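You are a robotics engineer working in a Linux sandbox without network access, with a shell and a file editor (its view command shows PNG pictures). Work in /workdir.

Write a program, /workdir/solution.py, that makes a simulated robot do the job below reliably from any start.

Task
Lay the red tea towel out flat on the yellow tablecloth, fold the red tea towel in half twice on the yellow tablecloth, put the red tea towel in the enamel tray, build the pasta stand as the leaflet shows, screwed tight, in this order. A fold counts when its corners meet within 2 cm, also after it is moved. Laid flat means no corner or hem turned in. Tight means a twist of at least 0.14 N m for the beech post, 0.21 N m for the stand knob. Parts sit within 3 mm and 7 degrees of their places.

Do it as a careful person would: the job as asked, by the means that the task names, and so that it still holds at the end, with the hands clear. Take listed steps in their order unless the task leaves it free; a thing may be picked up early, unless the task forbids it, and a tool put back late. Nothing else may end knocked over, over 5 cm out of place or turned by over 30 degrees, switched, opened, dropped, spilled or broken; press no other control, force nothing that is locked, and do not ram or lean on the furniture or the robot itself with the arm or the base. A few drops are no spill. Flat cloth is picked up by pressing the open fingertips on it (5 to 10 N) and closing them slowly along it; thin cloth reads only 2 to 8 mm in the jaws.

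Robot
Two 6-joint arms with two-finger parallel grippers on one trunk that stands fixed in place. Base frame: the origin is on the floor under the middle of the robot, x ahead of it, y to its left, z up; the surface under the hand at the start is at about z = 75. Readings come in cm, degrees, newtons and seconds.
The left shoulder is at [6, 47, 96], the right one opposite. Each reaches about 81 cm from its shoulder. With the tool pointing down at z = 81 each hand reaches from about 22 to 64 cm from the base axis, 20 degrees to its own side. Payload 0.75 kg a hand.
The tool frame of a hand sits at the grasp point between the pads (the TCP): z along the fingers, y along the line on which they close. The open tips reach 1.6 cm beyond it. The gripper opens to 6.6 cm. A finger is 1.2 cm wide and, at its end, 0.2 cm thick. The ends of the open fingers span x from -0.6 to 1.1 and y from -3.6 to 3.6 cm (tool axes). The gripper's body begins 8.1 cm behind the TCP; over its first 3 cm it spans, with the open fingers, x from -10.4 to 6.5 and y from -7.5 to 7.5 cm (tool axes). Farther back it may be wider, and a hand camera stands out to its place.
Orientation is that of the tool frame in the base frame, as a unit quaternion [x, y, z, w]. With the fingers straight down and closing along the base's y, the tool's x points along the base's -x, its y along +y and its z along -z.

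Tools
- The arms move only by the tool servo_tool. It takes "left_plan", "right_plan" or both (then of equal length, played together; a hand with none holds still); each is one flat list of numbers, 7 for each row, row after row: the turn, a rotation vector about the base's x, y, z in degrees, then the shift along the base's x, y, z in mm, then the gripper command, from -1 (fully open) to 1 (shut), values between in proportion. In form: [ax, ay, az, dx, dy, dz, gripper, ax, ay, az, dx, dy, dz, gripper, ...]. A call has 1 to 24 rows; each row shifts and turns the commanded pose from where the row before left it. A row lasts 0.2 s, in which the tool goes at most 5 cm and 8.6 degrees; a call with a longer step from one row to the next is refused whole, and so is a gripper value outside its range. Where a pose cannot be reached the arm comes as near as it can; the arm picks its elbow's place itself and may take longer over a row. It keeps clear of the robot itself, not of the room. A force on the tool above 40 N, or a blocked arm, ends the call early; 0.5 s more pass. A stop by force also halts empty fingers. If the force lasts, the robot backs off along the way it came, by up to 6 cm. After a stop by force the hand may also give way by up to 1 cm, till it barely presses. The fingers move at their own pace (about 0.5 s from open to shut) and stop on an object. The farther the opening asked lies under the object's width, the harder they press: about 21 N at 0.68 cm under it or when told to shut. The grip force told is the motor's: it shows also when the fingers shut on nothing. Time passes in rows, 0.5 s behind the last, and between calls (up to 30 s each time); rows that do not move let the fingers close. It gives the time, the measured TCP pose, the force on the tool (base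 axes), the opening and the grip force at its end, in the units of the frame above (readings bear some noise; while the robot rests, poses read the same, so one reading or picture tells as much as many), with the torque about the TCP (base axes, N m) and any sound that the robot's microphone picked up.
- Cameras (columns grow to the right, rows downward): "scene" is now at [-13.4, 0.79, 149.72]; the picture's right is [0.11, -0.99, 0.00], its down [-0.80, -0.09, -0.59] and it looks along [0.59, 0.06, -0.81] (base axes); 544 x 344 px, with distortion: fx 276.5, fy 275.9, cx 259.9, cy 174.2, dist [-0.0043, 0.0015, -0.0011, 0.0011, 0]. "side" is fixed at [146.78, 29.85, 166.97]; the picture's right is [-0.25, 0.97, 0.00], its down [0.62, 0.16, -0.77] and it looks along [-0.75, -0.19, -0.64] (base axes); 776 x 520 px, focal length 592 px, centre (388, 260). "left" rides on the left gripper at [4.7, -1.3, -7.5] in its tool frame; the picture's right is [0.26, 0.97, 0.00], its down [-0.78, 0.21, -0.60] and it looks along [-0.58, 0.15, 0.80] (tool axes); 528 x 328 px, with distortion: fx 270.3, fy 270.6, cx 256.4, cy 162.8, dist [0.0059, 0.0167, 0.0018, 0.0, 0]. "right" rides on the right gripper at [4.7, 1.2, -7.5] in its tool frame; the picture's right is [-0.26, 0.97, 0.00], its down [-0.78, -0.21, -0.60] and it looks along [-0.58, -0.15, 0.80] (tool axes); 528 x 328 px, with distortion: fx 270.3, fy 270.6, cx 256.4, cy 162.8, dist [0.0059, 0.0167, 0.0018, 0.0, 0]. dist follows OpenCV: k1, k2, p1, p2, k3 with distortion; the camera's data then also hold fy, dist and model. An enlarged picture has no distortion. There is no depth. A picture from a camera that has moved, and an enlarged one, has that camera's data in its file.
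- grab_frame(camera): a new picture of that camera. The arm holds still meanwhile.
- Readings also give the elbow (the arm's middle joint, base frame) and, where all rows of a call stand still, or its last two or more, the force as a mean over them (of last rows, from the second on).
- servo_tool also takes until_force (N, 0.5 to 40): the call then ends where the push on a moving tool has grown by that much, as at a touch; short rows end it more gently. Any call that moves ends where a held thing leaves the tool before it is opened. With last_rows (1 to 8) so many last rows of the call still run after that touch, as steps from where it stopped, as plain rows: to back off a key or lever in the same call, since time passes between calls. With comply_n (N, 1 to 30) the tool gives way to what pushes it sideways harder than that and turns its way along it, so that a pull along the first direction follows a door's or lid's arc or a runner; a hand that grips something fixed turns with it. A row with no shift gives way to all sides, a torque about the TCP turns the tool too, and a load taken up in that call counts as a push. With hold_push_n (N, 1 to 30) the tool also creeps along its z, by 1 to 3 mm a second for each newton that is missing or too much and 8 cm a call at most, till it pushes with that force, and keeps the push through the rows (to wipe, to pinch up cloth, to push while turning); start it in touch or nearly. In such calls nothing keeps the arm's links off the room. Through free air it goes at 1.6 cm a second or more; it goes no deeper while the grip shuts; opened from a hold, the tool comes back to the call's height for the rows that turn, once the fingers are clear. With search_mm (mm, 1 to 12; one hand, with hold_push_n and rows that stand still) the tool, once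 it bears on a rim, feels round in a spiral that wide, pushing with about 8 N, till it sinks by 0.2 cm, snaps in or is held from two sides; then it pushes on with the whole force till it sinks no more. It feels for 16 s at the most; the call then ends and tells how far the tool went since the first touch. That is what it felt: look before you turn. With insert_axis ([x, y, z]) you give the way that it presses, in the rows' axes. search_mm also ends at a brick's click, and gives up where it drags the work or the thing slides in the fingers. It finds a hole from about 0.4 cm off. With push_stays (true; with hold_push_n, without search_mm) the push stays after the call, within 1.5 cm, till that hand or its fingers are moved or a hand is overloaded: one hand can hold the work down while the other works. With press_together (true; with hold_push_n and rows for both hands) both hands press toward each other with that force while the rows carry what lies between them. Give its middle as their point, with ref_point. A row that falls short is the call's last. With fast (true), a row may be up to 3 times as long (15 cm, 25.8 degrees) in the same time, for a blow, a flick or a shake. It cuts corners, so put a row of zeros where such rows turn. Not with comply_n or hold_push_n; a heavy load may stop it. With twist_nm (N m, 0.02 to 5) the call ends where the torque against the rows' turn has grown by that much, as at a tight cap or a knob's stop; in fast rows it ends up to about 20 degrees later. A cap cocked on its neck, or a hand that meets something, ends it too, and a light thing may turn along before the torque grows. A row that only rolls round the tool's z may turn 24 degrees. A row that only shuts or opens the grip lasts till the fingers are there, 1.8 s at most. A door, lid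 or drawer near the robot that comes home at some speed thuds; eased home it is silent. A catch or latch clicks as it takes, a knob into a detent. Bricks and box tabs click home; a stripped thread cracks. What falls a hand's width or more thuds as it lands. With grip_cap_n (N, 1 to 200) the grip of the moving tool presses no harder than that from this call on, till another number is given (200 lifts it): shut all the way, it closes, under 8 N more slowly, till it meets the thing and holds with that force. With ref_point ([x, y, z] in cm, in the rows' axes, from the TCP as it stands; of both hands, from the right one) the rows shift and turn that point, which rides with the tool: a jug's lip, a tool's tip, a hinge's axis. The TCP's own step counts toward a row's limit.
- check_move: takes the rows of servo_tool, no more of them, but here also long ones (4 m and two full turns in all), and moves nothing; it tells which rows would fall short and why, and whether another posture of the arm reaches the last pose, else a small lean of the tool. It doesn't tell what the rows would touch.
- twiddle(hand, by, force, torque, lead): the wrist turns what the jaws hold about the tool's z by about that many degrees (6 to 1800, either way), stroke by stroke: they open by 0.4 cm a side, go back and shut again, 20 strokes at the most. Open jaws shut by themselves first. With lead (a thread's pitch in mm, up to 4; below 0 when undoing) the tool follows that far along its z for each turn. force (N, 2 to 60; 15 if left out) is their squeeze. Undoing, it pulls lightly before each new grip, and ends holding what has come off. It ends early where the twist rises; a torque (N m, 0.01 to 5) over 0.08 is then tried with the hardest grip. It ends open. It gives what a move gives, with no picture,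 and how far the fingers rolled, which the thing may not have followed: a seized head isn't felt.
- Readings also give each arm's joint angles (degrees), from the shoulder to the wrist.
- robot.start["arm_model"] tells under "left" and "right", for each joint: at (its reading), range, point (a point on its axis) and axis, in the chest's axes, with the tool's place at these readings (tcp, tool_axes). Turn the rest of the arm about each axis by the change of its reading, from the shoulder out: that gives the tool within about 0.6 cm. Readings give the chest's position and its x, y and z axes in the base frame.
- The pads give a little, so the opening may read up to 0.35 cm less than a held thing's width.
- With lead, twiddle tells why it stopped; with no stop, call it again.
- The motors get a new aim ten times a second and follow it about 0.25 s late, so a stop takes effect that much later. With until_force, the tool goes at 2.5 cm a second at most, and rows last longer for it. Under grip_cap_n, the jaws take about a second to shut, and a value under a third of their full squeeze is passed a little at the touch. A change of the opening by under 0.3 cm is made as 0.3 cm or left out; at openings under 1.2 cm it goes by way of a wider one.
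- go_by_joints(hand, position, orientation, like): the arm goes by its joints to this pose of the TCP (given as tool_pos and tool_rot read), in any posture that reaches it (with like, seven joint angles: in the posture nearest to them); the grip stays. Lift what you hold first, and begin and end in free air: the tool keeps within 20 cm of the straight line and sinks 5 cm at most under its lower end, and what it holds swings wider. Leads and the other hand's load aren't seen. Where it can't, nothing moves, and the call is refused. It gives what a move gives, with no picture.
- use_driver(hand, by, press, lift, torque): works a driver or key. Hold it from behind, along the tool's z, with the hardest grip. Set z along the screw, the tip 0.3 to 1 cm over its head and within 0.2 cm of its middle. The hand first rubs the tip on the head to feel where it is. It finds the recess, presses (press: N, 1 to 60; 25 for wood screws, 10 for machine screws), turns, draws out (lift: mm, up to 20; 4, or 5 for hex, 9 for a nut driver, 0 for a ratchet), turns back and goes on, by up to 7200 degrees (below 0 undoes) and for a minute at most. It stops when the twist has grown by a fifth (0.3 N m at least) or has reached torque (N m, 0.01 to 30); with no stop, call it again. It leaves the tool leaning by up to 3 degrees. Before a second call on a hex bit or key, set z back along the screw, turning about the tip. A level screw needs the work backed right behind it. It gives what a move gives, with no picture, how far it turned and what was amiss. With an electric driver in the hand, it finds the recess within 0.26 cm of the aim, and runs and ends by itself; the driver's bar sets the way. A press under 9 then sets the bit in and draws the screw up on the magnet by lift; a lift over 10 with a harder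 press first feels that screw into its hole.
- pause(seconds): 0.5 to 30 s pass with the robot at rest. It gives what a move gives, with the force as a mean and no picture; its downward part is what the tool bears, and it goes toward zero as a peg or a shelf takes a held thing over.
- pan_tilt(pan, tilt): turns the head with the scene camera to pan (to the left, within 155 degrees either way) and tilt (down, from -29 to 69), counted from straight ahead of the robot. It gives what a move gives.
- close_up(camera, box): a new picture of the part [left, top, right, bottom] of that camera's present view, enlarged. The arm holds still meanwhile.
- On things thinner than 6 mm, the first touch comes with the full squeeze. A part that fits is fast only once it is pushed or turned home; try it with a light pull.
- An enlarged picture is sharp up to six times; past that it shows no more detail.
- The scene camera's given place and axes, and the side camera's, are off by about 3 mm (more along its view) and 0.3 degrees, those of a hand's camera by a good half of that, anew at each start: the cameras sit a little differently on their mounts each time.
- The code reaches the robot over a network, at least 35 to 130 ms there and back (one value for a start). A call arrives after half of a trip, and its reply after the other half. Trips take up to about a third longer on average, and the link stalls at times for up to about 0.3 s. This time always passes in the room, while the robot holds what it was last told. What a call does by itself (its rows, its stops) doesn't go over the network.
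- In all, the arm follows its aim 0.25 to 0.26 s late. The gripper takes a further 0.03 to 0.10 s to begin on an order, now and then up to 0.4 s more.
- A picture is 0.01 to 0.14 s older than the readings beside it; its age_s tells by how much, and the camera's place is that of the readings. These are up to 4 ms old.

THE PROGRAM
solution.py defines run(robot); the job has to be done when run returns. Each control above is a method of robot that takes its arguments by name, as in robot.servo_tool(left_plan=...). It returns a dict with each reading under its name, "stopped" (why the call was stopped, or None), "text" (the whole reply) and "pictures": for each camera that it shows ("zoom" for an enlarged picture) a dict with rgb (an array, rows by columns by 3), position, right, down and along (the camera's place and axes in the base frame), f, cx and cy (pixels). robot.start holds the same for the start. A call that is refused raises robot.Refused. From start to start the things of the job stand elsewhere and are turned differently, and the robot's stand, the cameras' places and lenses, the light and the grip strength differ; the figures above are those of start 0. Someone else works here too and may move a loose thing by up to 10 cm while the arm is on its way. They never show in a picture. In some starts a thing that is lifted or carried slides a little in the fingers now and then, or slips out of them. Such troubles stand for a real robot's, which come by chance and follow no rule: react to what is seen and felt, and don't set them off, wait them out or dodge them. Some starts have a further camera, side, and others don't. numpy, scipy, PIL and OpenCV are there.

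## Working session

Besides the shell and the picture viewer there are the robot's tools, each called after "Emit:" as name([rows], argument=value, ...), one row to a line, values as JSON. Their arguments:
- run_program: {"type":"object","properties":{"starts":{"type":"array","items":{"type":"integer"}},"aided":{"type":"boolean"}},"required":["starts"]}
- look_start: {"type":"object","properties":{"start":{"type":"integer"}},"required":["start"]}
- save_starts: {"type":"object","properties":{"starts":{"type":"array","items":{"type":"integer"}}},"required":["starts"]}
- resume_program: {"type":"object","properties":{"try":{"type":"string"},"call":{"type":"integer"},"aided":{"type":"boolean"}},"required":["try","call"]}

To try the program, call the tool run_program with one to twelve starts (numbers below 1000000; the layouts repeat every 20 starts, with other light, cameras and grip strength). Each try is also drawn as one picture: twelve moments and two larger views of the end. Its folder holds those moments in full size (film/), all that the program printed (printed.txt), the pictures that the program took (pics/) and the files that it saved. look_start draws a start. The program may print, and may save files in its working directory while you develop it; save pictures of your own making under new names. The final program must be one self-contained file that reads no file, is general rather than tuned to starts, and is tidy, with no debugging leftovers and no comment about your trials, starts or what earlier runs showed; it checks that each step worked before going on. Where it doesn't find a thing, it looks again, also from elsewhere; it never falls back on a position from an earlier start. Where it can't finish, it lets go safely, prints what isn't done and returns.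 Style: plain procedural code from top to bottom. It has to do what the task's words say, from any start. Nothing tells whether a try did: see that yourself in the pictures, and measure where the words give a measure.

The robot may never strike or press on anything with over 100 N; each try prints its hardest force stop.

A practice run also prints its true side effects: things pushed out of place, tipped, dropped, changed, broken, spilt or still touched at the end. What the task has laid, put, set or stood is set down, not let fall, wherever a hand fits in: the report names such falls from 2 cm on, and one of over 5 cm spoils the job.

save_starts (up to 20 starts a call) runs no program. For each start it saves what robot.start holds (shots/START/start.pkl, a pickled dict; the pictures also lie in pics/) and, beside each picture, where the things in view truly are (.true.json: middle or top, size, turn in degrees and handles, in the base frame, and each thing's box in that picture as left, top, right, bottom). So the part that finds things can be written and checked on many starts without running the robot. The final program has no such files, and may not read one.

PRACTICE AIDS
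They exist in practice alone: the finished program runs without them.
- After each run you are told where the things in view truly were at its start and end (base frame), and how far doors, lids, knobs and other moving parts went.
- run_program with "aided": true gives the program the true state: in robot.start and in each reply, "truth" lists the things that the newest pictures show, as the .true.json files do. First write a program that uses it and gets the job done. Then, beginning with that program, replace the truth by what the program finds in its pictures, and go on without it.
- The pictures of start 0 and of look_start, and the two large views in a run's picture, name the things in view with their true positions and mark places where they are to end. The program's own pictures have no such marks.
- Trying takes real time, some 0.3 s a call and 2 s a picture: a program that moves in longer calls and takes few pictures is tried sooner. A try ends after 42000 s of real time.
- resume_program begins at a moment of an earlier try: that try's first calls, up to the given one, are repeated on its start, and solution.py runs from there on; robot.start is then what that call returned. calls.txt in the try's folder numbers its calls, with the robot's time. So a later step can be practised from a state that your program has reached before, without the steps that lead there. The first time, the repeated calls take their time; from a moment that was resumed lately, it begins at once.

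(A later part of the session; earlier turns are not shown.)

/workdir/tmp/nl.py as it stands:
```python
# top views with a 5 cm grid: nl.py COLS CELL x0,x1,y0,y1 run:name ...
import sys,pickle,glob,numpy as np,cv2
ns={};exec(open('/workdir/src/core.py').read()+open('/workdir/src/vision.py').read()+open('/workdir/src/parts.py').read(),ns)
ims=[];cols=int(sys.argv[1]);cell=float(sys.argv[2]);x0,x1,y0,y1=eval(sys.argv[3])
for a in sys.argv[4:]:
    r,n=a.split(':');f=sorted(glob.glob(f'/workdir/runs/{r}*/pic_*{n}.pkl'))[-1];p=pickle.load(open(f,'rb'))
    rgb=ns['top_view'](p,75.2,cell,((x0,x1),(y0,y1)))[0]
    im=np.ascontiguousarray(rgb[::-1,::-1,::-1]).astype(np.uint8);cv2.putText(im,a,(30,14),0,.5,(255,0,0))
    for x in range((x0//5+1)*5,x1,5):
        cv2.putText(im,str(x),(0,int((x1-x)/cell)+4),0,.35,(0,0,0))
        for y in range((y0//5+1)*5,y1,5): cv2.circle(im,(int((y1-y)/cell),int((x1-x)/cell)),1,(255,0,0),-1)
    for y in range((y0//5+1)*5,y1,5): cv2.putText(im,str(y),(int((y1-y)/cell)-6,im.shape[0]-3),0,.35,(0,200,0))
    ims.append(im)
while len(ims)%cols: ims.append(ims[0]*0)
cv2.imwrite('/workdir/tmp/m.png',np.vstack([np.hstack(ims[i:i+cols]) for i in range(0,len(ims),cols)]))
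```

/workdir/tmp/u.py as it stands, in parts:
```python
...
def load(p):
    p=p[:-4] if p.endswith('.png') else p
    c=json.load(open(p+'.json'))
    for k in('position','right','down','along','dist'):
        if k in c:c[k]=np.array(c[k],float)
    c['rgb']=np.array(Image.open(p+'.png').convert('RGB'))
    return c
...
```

```bash
cd /workdir && grep -n '' runs/073_start1/log.txt | sed -n 12,22p | cut -c1-230; sed -n 58,68p runs/073_start1/calls.txt; python3 tmp/nl.py 5 0.13 17,68,4,46 073:58_scene 073:62_scene 073:71_scene 073:80_scene 073:111_scene
```

```text
12:[115#62 104] vacated 10.92
13:[116#63 107]     bear left [29.2 30.4 75.3] t-0.32 o6.26 F[ 0.7 -0.3  4.9] right [30.1 16.6 75.2] t-0.59 o6.33 F[-0.5 -4.5  7.3]
14:[119#64 114]     bear left [31.4 30.6 75.2] t-0.43 o1.3 F[-5.7  1.6  8.3] right [31.7 17.2 75.2] t0.05 o0.1 F[-10.3 -14.4   9.9]
15:[120#65 118]     bear left [31.5 30.7 75.2] t-0.13 o1.22 F[-4.8  1.1  3.8] right [31.7 17.2 75.2] t0.05 o0.1 F[ -9.9 -12.9   9.7]
16:[120#65 118]     pinched left [31.5 30.7 75.2] t-0.13 o1.22 F[-4.8  1.1  3.8] right [31.7 17.2 75.2] t0.05 o0.1 F[ -9.9 -12.9   9.7]
17:[124#66 125] AGAIN the towel slipped from a hand
18:[136#71 146] seen 34.8 32.1 77.6 | 41.7 24.4 75.1 | 30.1 39.4 76.8 | 25.1 33.5 75.1 | open 0.22 top 81.8 seen (34.2 19.8) (42.0 32.7) (31.2 39.8) (25.4 29.8)
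19:[141#74 151] vacated 0.32
20:[143#75 154]     bear left [34.  22.9 75.2] t0.12 o0.0 F[0.3 0.6 6.2] right [ 25.9 -11.8  93.1] t-0.71 o0.0 F[ 3.4  6.2 -0.2]
21:[146#76 160]     stroked left [27.7 17.5 75.2] t-0.23 o0.0 F[ 6.4 -1.9  7.9] right [ 25.9 -11.8  93.1] t-0.71 o0.0 F[ 3.   7.6 -0.9]
22:[147#77 163]     stroked left [26.7 17.3 75.3] t-0.08 o0.0 F[ 4.8 -3.9  0.8] right [ 25.9 -11.8  93.1] t-0.71 o0.0 F[ 2.4  6.  -0.9]
58 107.7 s close_up
59 111.9 s servo_tool
60 113.5 s servo_tool
61 114.6 s servo_tool
62 114.7 s close_up
63 116.2 s servo_tool
64 119.0 s servo_tool
65 120.3 s servo_tool
66 123.7 s servo_tool
67 126.5 s servo_tool
68 131.4 s servo_tool
```

View /workdir/tmp/m.png

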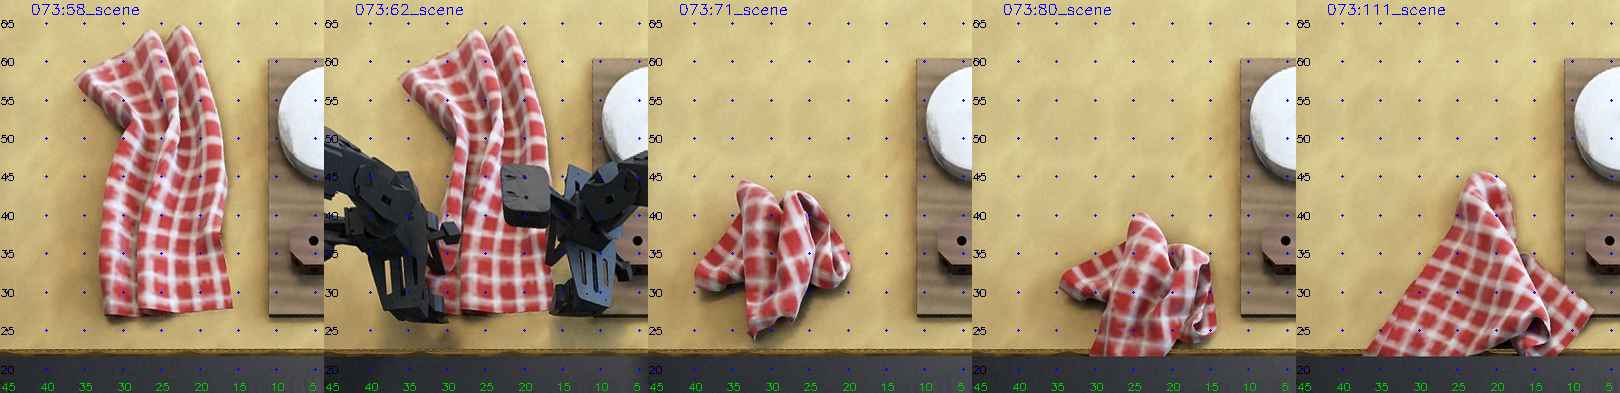

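```bash
cd /workdir && cat > tmp/tt.py <<'E'
import pickle,sys,json,numpy as np,time,cv2
sys.path.insert(0,'/workdir/tmp'); import u
np.set_printoptions(precision=2,suppress=True)
ns=u.lib('core','vision','parts','cloth','towel'); ns['log']=lambda *a:print(*a,end=' '); S=pickle.load(open('/workdir/runs/073_start1/cp_cal.pkl','rb')); ns['S'].update(S)
L=lambda f:pickle.load(open(f'/workdir/runs/073_start1/pic_{f}_scene.pkl','rb'))
a,b=ns['table_map'](L('0058')),ns['table_map'](L('0062'),75)
w=cv2.erode(a['towel'].astype(np.uint8),ns['disc'](0.6))>0
k=w&b['bare']; print([np.percentile(t[k],(10,50,90)) for t in b['tints']], ns['places'](np.argwhere(k)).mean(0))
print([np.percentile(t[b['bare']&~w],(2,10,50,90,98)) for t in b['tints']])
print((cv2.morphologyEx(k.astype(np.uint8),cv2.MORPH_OPEN,ns['disc'](0.4))).sum()*.04)
E
python3 tmp/tt.py; cat runs/073_start1/log.txt | awk '{print $1,$2}' | sed -n '1p;2p;3p;9p;17p;18p'; tail -1 runs/073_start1/log.txt
```

```text
[array([0.09, 0.1 , 0.13]), array([-0.12, -0.11, -0.04]), array([-0.34, -0.26, -0.18])] [44.74 30.68 75.  ]
[array([-0.03, -0.02, -0.  ,  0.07,  0.11]), array([-0.26, -0.07, -0.  ,  0.02,  0.04]), array([-0.63, -0.25,  0.01,  0.07,  0.1 ])]
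9.84
[36#26 41]
[84#45 79]
[92#46 83]
[107#57 96]
[124#66 125]
[136#71 146]
[244#142 314] checkpoint failed
```

```bash
cd /workdir && ls && wc -l src/*.py && cat mk.sh build.py lg.sh
```

```text
build.py
lg.sh
mk.sh
pics
runs
shots
solution.py
src
start0
tmp
    46 src/_e.py
   158 src/cloth.py
   404 src/core.py
    55 src/dev.py
    34 src/e1.py
    30 src/e10.py
    36 src/e11.py
    31 src/e12.py
    25 src/e13.py
    21 src/e14.py
    37 src/e15.py
    42 src/e16.py
    22 src/e17.py
    49 src/e18.py
    43 src/e19.py
    28 src/e2.py
    27 src/e20.py
    26 src/e21.py
     5 src/e22.py
    14 src/e23.py
     7 src/e24.py
     9 src/e25.py
     5 src/e26.py
    17 src/e27.py
     8 src/e28.py
    11 src/e29.py
    33 src/e3.py
    40 src/e4.py
    71 src/e5.py
    56 src/e6.py
    24 src/e7.py
    23 src/e8.py
    25 src/e9.py
    35 src/exp1.py
    26 src/exp2.py
    40 src/main.py
   222 src/parts.py
    13 src/s1.py
     5 src/s10.py
     8 src/s2.py
    27 src/s3.py
     8 src/s4.py
    16 src/s5.py
    14 src/s6.py
    44 src/s7.py
    11 src/s8.py
    10 src/s9.py
   600 src/stand.py
     5 src/t1.py
   433 src/towel.py
   355 src/vision.py
    41 src/x.py
  3375 total
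#!/bin/sh
# mk.sh EXP [cp]: x.py + exp
cat src/x.py src/$1.py > src/_e.py && python3 build.py _e ${2:-runs/011_start0/cp_cal.pkl}
import sys,zlib,base64,pickle
# build.py exp [checkpoint.pkl]
parts=['core','vision','parts','cloth','towel','stand','main']
import os
s=''.join(open(f'src/{p}.py').read() for p in parts if os.path.exists(f'src/{p}.py'))
if len(sys.argv)>1:
    st=''
    if len(sys.argv)>2:
        raw=open(sys.argv[2],'rb').read();st=base64.b64encode(zlib.compress(raw)).decode();print('call',pickle.loads(raw)['calls'])
    s+=open('src/dev.py').read()+f'STATE={st!r}\n'+open(f'src/{sys.argv[1]}.py').read()
open('solution.py','w').write(s);compile(s,'solution.py','exec')
#!/bin/sh
r=${3:-$(ls -d runs/* | tail -1)}; date +%H:%M; echo $r; sed -e 's/  */ /g' -e "s/'foot_top_z'/z/" -e "s/'yaw': //" -e "s/'tilt': /t/" -e 's/true [a-z]* /T/' -e 's/stopped: servo_tool stopped in/STOP/' -e 's/; the commanded.*//' -e 's/\[ /[/g' -e 's/ \]/]/g' -e 's/^\[\([0-9]*\)#\([0-9]*\) [0-9]*\]/\1#\2/' $r/log.txt | grep -v "${1:-zzzz}" | cut -c1-${2:-170}; grep -A12 Traceback $r/printed.txt | tail -5
```

```bash
cd /workdir && cat src/towel.py
```

```text
# ---------------------------------------------------------------- handling the towel

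FINGERTIP = vec(0.35, 0, TIP)
HELD = 3.9  # how much of the cloth a gathered edge takes up
DRAG = 15.0  # the pull on dragged cloth, as the length of cloth that weighs as much
SPARE = {1: 1.25, 2: -0.4}  # the slack left in the upper half of a fold of one and of two layers
SQUEEZE = 8  # N; a harder grip snags the cloth


def fingertips(hand, point, height, yaw):
    """The tool pose with the fingertips at that height over point, closing across yaw; the fingers lean only as far as the reach asks."""
    point = at_height(point, TABLE + height)
    out = bearing(point - shoulder(hand))
    toward = out + wrap(yaw - out, 180) * (height < 1)
    for lean in range(-int(3 * max(21 - apart(point, shoulder(hand)), 0)) * (1 < height < 15), 84, 2):
        R = rot(lean * heading(toward - 90)) @ tool(yaw)
        if norm(point - R @ (FINGERTIP + 20 * UP) - shoulder(hand)) < REACH - 1 - (height < 1):
            break
    return point - R @ FINGERTIP, R


def tips(hand):
    p, R = pose(hand)
    return p + R @ FINGERTIP


def hover(goals, opening):
    """Brings the fingertips to just above the towel, {hand: the pose 0.7 cm over it}, and makes sure that it still lies as last seen."""
    goals = {hand: (p - 0.7 * at_height(R[:, 2], 0), R) for hand, (p, R) in goals.items()}
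    travel({hand: (p + 4 * UP, R) for hand, (p, R) in goals.items()}, TABLE + 8, opening=opening)
    reach(goals, 0.5, 2.0)
    need(not vacated(S["towel"]), "the towel has been moved")


def bear(plans, push, **options):
    """Plays rows, {hand: rows}, while the fingertips keep up a push on the cloth."""
    stopped = call("servo_tool", **{hand + "_plan": rows for hand, rows in plans.items()}, hold_push_n=push, insert_axis=[0, 0, -1], **options)["stopped"]
    hs('bear')
    for hand in plans:
        pushed(hand, -UP)
    return not stopped


def press(slopes, push):
    """Presses the open fingertips on the cloth, and turns each hand till its closing line has its slope, {hand: degrees}."""
    for k in range(4):
        lines = {hand: pose(hand)[1][:, 1] for hand in slopes}
        turns = {hand: turn_onto(y, unit(at_height(y, 0)) + np.radians(slopes[hand]) * UP) for hand, y in lines.items()}
        if k and all(norm(rotvec(turns[hand])) < 0.4 and S["force"][hand][2] > 0.7 * push for hand in slopes):
            break
        bear({hand: row((ORIGIN, LEVEL), (ORIGIN, turn), S["grip"][hand]) + still([S["grip"][hand]] * (2 if k else 4))
              for hand, turn in turns.items()}, push, push_stays=True)


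def close_along(drifts, push, gentle):
    """Shuts the pressed fingers slowly, those of the gentle hands with less force; each hand goes along by its drift for each cm that they shut."""
    for _ in range(3):
        start = max(S["opening"][hand] for hand in drifts)
        openings = [start, *np.arange(start - 0.55, 1.2, -0.55), 0]
        plans = {hand: [row((ORIGIN, LEVEL), ((a - max(b, 0.6)) * drift, LEVEL), max(b, 1.25 * (hand in gentle))) for a, b in zip(openings, openings[1:])]
                 for hand, drift in drifts.items()}
        if bear({hand: sum(rows, []) + [0.0] * 6 + rows[-1][6:] for hand, rows in plans.items()}, push):
            break
    if gentle:
        bear({hand: still([0] * 3) for hand in gentle}, 1.5, grip_cap_n=SQUEEZE)
    S["grip"].update(dict.fromkeys(drifts, 0))


def unjam():
    """Cloth that stands crosswise keeps the jaws from gripping; it falls in line when they open a little and shut again."""
    for _ in range(2):
        jammed = [hand for hand in HANDS if S["opening"][hand] > 0.45 + angle(pose(hand)[1][:, 2], -UP) / 120]
        if jammed:
            bear({hand: still([2.2, 0]) for hand in jammed}, 5)


def gather(edges, layers=1, gentle=(), bite=5.4):
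    """Takes the cloth by its edge, {hand: (point, the way inward)}: one finger pins it that far in, and the other sweeps the edge up to that."""
    goals, slopes, gap = {}, {}, min(OPEN - bite, 0.9)
    for hand, (point, inward) in edges.items():
        goals[hand] = fingertips(hand, point + (bite - gap) / 2 * inward, 0.7, bearing(inward) + 90)
        slopes[hand] = (0.8 * layers - 0.3) * np.sign(goals[hand][1][:, 1] @ inward)
    hover(goals, bite + gap)
    press(slopes, 7)
    close_along({hand: inward / 2 for hand, (_, inward) in edges.items()}, 7, gentle)
    need(min(S["opening"][hand] for hand in edges) > 0.08, "a hand did not get hold of the towel")


def stroke(path, turn=0.0):
    """The left hand presses its shut fingertips on the towel and slides it along the path, turning with it."""
    yaws = bearing(path[0] - shoulder("left")) + turn * np.linspace(-0.5, 0.5, len(path))
    hover({"left": fingertips("left", path[0], 0.7, yaws[0])}, 0)
    bear({"left": still([0] * 5)}, 4, push_stays=True)
    for point, yaw in [*zip(path[1:], yaws[1:]), (path[-1], yaws[-1])]:
        if apart(point, tips("left")) > 0.7:
            p, R = fingertips("left", point, 0.7, yaw)
            move("left", p + (tips("left")[2] - TABLE - 0.7) * UP, R, 0.9, rest=0, hold_push_n=4, insert_axis=[0, 0, -1], push_stays=True)
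            pushed("left", -UP)
            hs('stroked')
    rise(["left"], TABLE + 5, rest=0)


def let_go(*hands, width=5.0):
    S["grip"].update(dict.fromkeys(hands, width))
    call("servo_tool", **{hand + "_plan": still([width]) for hand in hands}, grip_cap_n=200)


def aside(*hands):
    """Takes hands just out of the scene camera's view of the towel."""
    spots = dict(left=(vec(25, 13, -3), tool(25)), right=(vec(20, 35, -3), tool(70)))
    goals = {hand: (shoulder(hand) + p, R) for hand, (p, R) in spots.items() if hand in hands and norm(shoulder(hand) + p - pose(hand)[0]) > 3}
    if goals:
        travel(goals, TABLE + 9, 4.7)


def let_down():
    """Lays down what the hands may still hold of the towel, trailing it back from over the table, and takes them aside."""
    holding = [hand for hand in HANDS if S["grip"][hand] == 0 and S["opening"][hand] > 0.08]
    if any(tips(hand)[2] > TABLE + 4.5 for hand in holding):
        aside(*(hand for hand in HANDS if hand not in holding))
        inward = max(S["board"] + 9 - np.mean([tips(hand)[1] for hand in holding]), 0)
        carry({hand: [fingertips(hand, vec(S["edge"] + x, tips(hand)[1] + inward, 0), height, 90) for x, height in ((6, 33), (18, 26), (13, 12), (5, 3))]
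               for hand in holding}, 4)
    if holding:
        let_go(*holding)
    aside(*HANDS)


def see_table():
    return look("scene", box_corners((20, 68), (4, 62), (TABLE,)))


def vacated(outline):
    """Whether bare tablecloth now shows within the outline of a thing."""
    bare = table_map(see_table(), outline[0, 2])["bare"]
    within = cv2.erode(filled(cells(outline), bare).astype(np.uint8), disc(0.6))
    log('vacated', within[bare].sum() * CELL ** 2)
    return within[bare].sum() * CELL ** 2 > 12


def see_towel():
    """The towel's outline, its corners counter-clockwise from the near right one, and the most that is missing of their tips."""
    let_down()
    pic = see_table()
    outline = largest(table_map(pic)["towel"])
    S["towel"] = places(outline)
    need(len(outline) > 100, "the towel is not to be seen")
    corners = places(four_corners(outline))
    corners, cut = sharp_corners(places(outline), np.roll(corners, -np.argmin(corners[:, 0] + corners[:, 1]), 0))
    tw('seen', corners)
    return dict(pic=pic, outline=places(outline), corners=corners, cut=cut)


def see_tray():
    let_down()
    tray = tray_in(see_table())
    if not tray:
        park()
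        tray = tray_in(look("scene", box_corners((20, 75), (25, 76), (TABLE,))))
    log('tray', tray)
    need(tray, "the tray is not to be seen")
    return tray


def sides_of(corners):
    return np.linalg.norm(np.roll(corners, -1, 0) - corners, axis=1)


def area_in(outline):
    return cv2.contourArea(outline[:, :2].astype(np.float32))


def same_place(tray, other, within):
    return apart(tray[0], other[0]) < within and abs(wrap(tray[1] - other[1], 180)) < 5 * within


def move_tray(goal):
    """Slides the tray by its outer wall to the goal, and notes where it first stood."""
    tray = see_tray()
    if not same_place(tray, goal, 2):
        (p0, R0), (p1, R1) = ((at_height(c + heading(yaw + 90) * TRAY[1] / 2, TABLE + RIM + 0.2), tool(yaw)) for c, yaw in (tray, goal))
        travel({"left": (p0 + 4 * UP, R0)}, TABLE + 10, opening=4)
        need(not vacated(rectangle(tray[0] + RIM * UP, tray[1], TRAY)), "the tray has been moved")
        reach({"left": (p0, R0)}, step=1.5)
        S.setdefault("home", tray)
        grip("left", 0)
        reach({"left": (p1 + 0.2 * UP, R1)}, step=1.2)
        let_go("left", width=4)
        need(same_place(see_tray(), goal, 2), "the tray did not come along")


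def both(steps, step=2.5, exact=False, **options):
    """Both hands carry the towel; each step gives the places of the right and the left fingertips."""
    paths = {hand: [fingertips(hand, pair[k], pair[k][2] - TABLE, bearing(pair[1] - pair[0]) + S["twist"][hand]) for pair in steps]
             for k, hand in enumerate(("right", "left"))}
    need(carry(paths, step, **options), "the towel slipped from a hand")
    for _ in range(2 * exact):
        hs('  exact?')
        paths = {hand: path[-1:] for hand, path in paths.items() if norm(pose(hand)[0] - path[-1][0]) > 0.4}
        need(not paths or carry(paths, 1.0), "the towel slipped from a hand")


def both_tips():
    return np.array([tips("right"), tips("left")])


def raised(pair, x, height):
    """Two places on the table, moved ahead by x and lifted to height; either may differ between the two."""
    return np.c_[pair[:, 0] + x, pair[:, 1], np.zeros(2) + TABLE + height]


def take_edge(corners, inset, bite, layers=1, gentle=()):
    """Both hands gather the near edge at its ends, the left one that far inside, and lift it."""
    v = unit(corners[3] - corners[0])
    u = np.cross(v, UP)
    gather(dict(right=(corners[0] + 1.3 * v, u), left=(corners[3] - inset * v, u)), layers, gentle, bite)
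    if not gentle:
        unjam()
    hs('pinched')
    S["twist"] = {hand: wrap(bearing(pose(hand)[1][:, 1]) - 90 - bearing(tips("left") - tips("right"))) for hand in HANDS}
    back = min(both_tips()[:, 0].min() - S["edge"] - 0.5, 7)
    both([raised(both_tips(), -0.5, 1.5), raised(both_tips(), -back / 2, 4.5), raised(both_tips(), -back, 6)], 1.2, True)


def level_pair(x, y, span):
    return np.array([(x, y, TABLE), (x, y + span, TABLE)])


def spread(most):
    """Moves the left hand away from the right one till that feels the pull of the edge between them; returns the span at which it is just taut."""
    way, slack, pull = unit(at_height(tips("left") - tips("right"), 0)), S["force"]["right"], 0
    while apart(tips("left"), tips("right")) < most and pull < 2:
        need(not shift("left", 1.0 * way)["stopped"] and min(S["opening"].values()) > 0.08, "the towel slipped from a hand")
        pull = max((S["force"]["right"] - slack) @ way, 0)
        hs('spread')
    return apart(tips("left"), tips("right")) - pull / 8 + 0.1


# ---------------------------------------------------------------- laying flat and folding

FLING = ((10, 0.8, 37.5), (20, 1.6, 37.5), (25, 2, 37.2), (25, 2, 34.5), (22, 2, 27), (18, 2, 20), (13, 2, 14), (9, 2, 9), (5, 1.5, 5.5), (1.5, 1.5, 4), (-2, 1.5, 3.8))
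TURN = ((27.4, 28), (33.5, 25.3), (37.3, 21), (37.5, 16))


def is_flat(towel):
    short = np.tile(TOWEL, 2) - sides_of(towel["corners"])
    log('flat?', short, towel["cut"], area_in(towel["outline"]) / np.prod(TOWEL))
    return towel["cut"] < 0.9 and short.max() < 1.6 and area_in(towel["outline"]) > 0.94 * np.prod(TOWEL)


def shake_out(corners):
    """Hangs the towel by its near edge and swings it out onto the tablecloth, so that this edge falls over the table's."""
    take_edge(corners, 2.2, 5.4, gentle=("left",))
    pair = level_pair(S["edge"] + 3.7, S["board"] + 2.2, apart(*both_tips()))
    both([raised(pair, 8, 14), raised(pair, 8, 28), raised(pair, 0, 37.5)], 3.5)
    pair[1] = pair[0] + vec(-1, spread(TOWEL[1] - 3.2), 0)
    both([raised(pair, 0, 37.5)], 1.5)
    call("pause", seconds=1.0)
    hs('hang'); tw('hang', None, 0)
    both([raised(pair + vec(0, y, 0), x, height) for x, y, height in FLING], 14.5, fast=True)
    let_go(*HANDS)
    attempt(draw_up, TOWEL[0])


def draw_up(length):
    """Draws the towel by its far edge till its near edge has come up over the table's edge, which turns out hems and corners."""
    corners = see_towel()["corners"]
    u = np.cross(unit(corners[2] - corners[1]), UP)
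    short = S["edge"] + 2.5 + length * u[0] - corners[1:3, 0].min()
    stroke(corners[1:3].mean(0) - 1.5 * u + np.outer((0, np.clip(short, 2, 12)), heading(0)))


def inside_corner(corners, k):
    return corners[k] + 2 * (unit(corners[k - 1] - corners[k]) + unit(corners[k - 3] - corners[k]))


def bring_near():
    """Slides the towel till both hands can take its near edge, and returns what is seen of it then."""
    for _ in range(4):
        towel = see_towel()
        corners = towel["corners"]
        spot = vec(S["edge"] + 4.5, S["board"] + 3.2, TABLE)
        if apart(corners[0], shoulder("right")) < apart(spot, shoulder("right")) + 3 and corners[0, 0] > S["edge"] + 1.3 and corners[0, 1] > S["board"] + 1.5:
            return towel
        stroke(inside_corner(corners, 0) + np.array([ORIGIN, spot - corners[0]]), -np.clip(bearing(corners[1] - corners[0]), -35, 35))
    raise Failed("the towel is not where both hands reach it")


def lay_flat():
    towel = bring_near()
    if not is_flat(towel):
        shake_out(towel["corners"])
        towel = bring_near()
        sz('flat', vec(44, 28, 75), 22)
        need(is_flat(towel), "the towel does not lie flat")
    checkpoint('flat')
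    return towel


def sag(height):
    """How much longer dragged cloth is than the level way to the hand that holds it at that height."""
    return np.sqrt(height ** 2 + 2 * DRAG * height) - DRAG * np.arccosh(1 + height / DRAG)


def trailing(length):
    """How much cloth trails from each hand, as far as its end is to be seen."""
    outline, held = places(largest(table_map(see_table())["towel"])), both_tips()
    v = unit(at_height(held[1] - held[0], 0))
    ahead, aside = (outline - held.mean(0)) @ np.cross(v, UP), (outline - held.mean(0)) @ v
    hang = vec(*(ahead[abs(aside - side * apart(*held) / 3) < 1.5].max(initial=0) for side in (-1, 1))) + sag(held[:, 2] - TABLE)
    hs('taken'); tw('taken'); log('hang', hang)
    return np.where(abs(length - hang - HELD) < 2, hang, length - HELD)


def hang_up(corners, length, layers):
    """Hangs the towel by its near edge; returns the places on the table's edge for the two hands, and about how much cloth hangs from each."""
    inset = 0.6 + 0.7 * layers
    take_edge(corners, inset, 5.35 + 0.35 * layers, layers)
    hang = trailing(length)
    pair = level_pair(S["edge"] - 0.5, S["board"] + 3.6, apart(corners[0], corners[3]) - inset - 1.2 - 0.3 * layers)
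    both([raised(pair, 6, 0.45 * hang), raised(pair, 6, 0.75 * hang), raised(pair, 3, hang + 3)], 3)
    hs('hang'); tw('hang', None, 0)
    return pair, hang


def overhang(pair, hang, pattern):
    """How much of the dragged towel hangs over the table's edge at each side, and from each hand, judged by its pattern."""
    piece = stripes(see_table(), pair + [(1, -1.3, 0), (1, 1.3, 0)], heading(0), 5)
    drawn = both_tips()[:, 0] - pair[:, 0] + sag(both_tips()[:, 2] - TABLE)
    over = place_in(pattern, piece, np.mean(hang - drawn) + 1) - 1
    hs('drawn'); tw('drawn'); log('over', over, 'hang', over + drawn)
    return over, over + drawn


def lay_down(pair, hang, wanted, pattern):
    """Lets the towel's end down beside the table and draws it out over that, till as much hangs over as wanted."""
    both([raised(pair, -2.1, hang + 2.5), raised(pair, -2.1, hang - 9)], 1.5, True)
    height = 0.6 * (hang.mean() - 17.5)
    run = hang - wanted - 2 - sag(height)
    both([raised(pair, share * run, np.maximum(np.sqrt(1 - share ** 2) * (hang - 10), height)) for share in (0.25, 0.5, 0.75, 0.9, 1)], 1.5, True)
    seen = [overhang(pair, hang, pattern)]
    while len(seen) < 3 and seen[-1][0].max() > min(wanted, seen[-1][0].min()) + 0.6:
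        over, hang = seen[-1]
        both([both_tips() + np.outer(np.minimum(over - min(wanted, over.min()), 5), heading(0))], 1.0, True)
        seen.append(overhang(pair, hang, pattern))
    over, hang = seen[-1]
    need(0 < over.min() and over.max() < wanted + 2 and np.ptp(hang) < 4, "the towel trails askew")
    return over, np.mean([hang for _, hang in seen], 0)


def lay_over(pair, top, crease, spare):
    """Comes back over the lower half and lets the edge fall over the table's."""
    way = [(back * top, height * top) for back, height in ((-0.3, 0.75), (0.2, 0.75), (0.5, 0.56), (0.72, 0.36))] + [(top - 1.9, 2.6), (top - spare, 2.4)]
    both([raised(pair, np.maximum(crease - back, -2.3), height) for back, height in way], 1.5, True)
    hs('over'); see_table(); tw('over')
    let_go(*HANDS, width=3.5)
    rise(HANDS, TABLE + 10, rest=0)


def measures(towel, *size):
    """The corners of the towel, which has to have that length and width."""
    log('sides', sides_of(towel["corners"]), towel["cut"], area_in(towel["outline"]) / np.prod(size)); errs('now')
    need(abs(sides_of(towel["corners"]) - np.tile(size, 2)).max() < 2.5, "the towel does not lie evenly")
    return towel["corners"]


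def fold(length, width, layers, pattern):
    """Folds the towel in half, with the crease at its far side."""
    pair, hang = hang_up(measures(bring_near(), length, width), length, layers)
    over, hang = lay_down(pair, hang, 0.14 * length, pattern)
    lay_over(pair, hang - length / 2, length / 2 - over, SPARE[layers])
    attempt(draw_up, length / 2)
    sz('fold', vec(34, 26, 75), 16)
    measures(see_towel(), length / 2, width)
    checkpoint('fold%d' % layers)


def turn_round():
    """Drags the once folded towel round by the left end of its crease, till its right side faces the robot."""
    corners = measures(see_towel(), TOWEL[0] / 2, TOWEL[1])
    stroke([inside_corner(corners, 2), *(vec(S["edge"] + x, S["board"] + y, TABLE) for x, y in TURN)], -60)


def patterns_of(towel):
    """The pattern of the flat towel from the edges on that hang over the table's edge in the first and in the second fold."""
    c = towel["corners"]
    return (stripes(towel["pic"], c[1:3], unit(c[0] + c[3] - c[1] - c[2]), 20),
            stripes(towel["pic"], (c[2:].mean(0), c[2]), unit(c[0] + c[1] - c[2] - c[3]), 20))


def draw_into_tray():
    """Takes the folded towel by the middle of its crease and draws it round in a bow and over the tray's rim."""
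    corners = measures(see_towel(), TOWEL[1] / 2, TOWEL[0] / 2)
    (middle, yaw), out = see_tray(), np.cross(unit(corners[2] - corners[1]), UP)
    gather({"left": (corners[1:3].mean(0), -out)}, 4, bite=5.7)
    start, ahead, side = at_height(tips("left"), TABLE), heading(yaw + 90), heading(yaw)
    bend = max((middle - start) @ side, 6)
    bow = np.array([start, start + bend * out, start + bend * (out + ahead)])
    path = [(start + 1.5 * out, 2, out)]
    path += [(vec((1 - t) ** 2, 2 * t * (1 - t), t ** 2) @ bow, 6, (1 - t) * out + t * ahead) for t in (0.25, 0.5, 0.75, 1)]
    path += [(middle + by * ahead, height, ahead) for by, height in ((-15, 7), (-9, 7.5), (0, 6.5), (2.5, 3.5), (3.5, 2))]
    need(carry({"left": [fingertips("left", point, height, bearing(way) - 90) for point, height, way in path]}, 1.5), "the towel slipped from the hand")
    let_go("left", width=3.5)
    move("left", pose("left")[0] + 2.5 * ahead + UP, rest=0)
    rise(["left"], TABLE + 10, rest=0)
    middle, yaw = see_tray()
    outline = places(largest(table_map(see_table(), TABLE + 1)["towel"]))
    tw('in'); errs('in'); sz('in', middle, 13); log(abs((outline - middle) @ rot(yaw * UP)).max(0))
    need(len(outline) and (abs((outline - middle) @ rot(yaw * UP))[:, :2] < vec(*TRAY) / 2 + 1).all(), "the towel is not in the tray")


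def fold_and_stow():
    first, second = patterns_of(attempt(lay_flat, tries=4))
    attempt(fold, *TOWEL, 1, first)
    attempt(turn_round)
    attempt(fold, TOWEL[1], TOWEL[0] / 2, 2, second)
    attempt(draw_into_tray)


def tidy_towel():
    """Slides the tray aside to make room for the towel's steps, and back after them."""
    let_down()
    S["edge"], S["board"] = free_area(table_map(see_table(), TABLE))
    log('edge', S["edge"], S["board"])
    attempt(move_tray, (vec(S["edge"] + 24, S["board"] + TOWEL[1] + 11 + TRAY[1] / 2, TABLE), 0))
    try:
        attempt(fold_and_stow, tries=2)
    finally:
        if "home" in S:
            attempt(move_tray, S["home"])
    checkpoint('towel')
```

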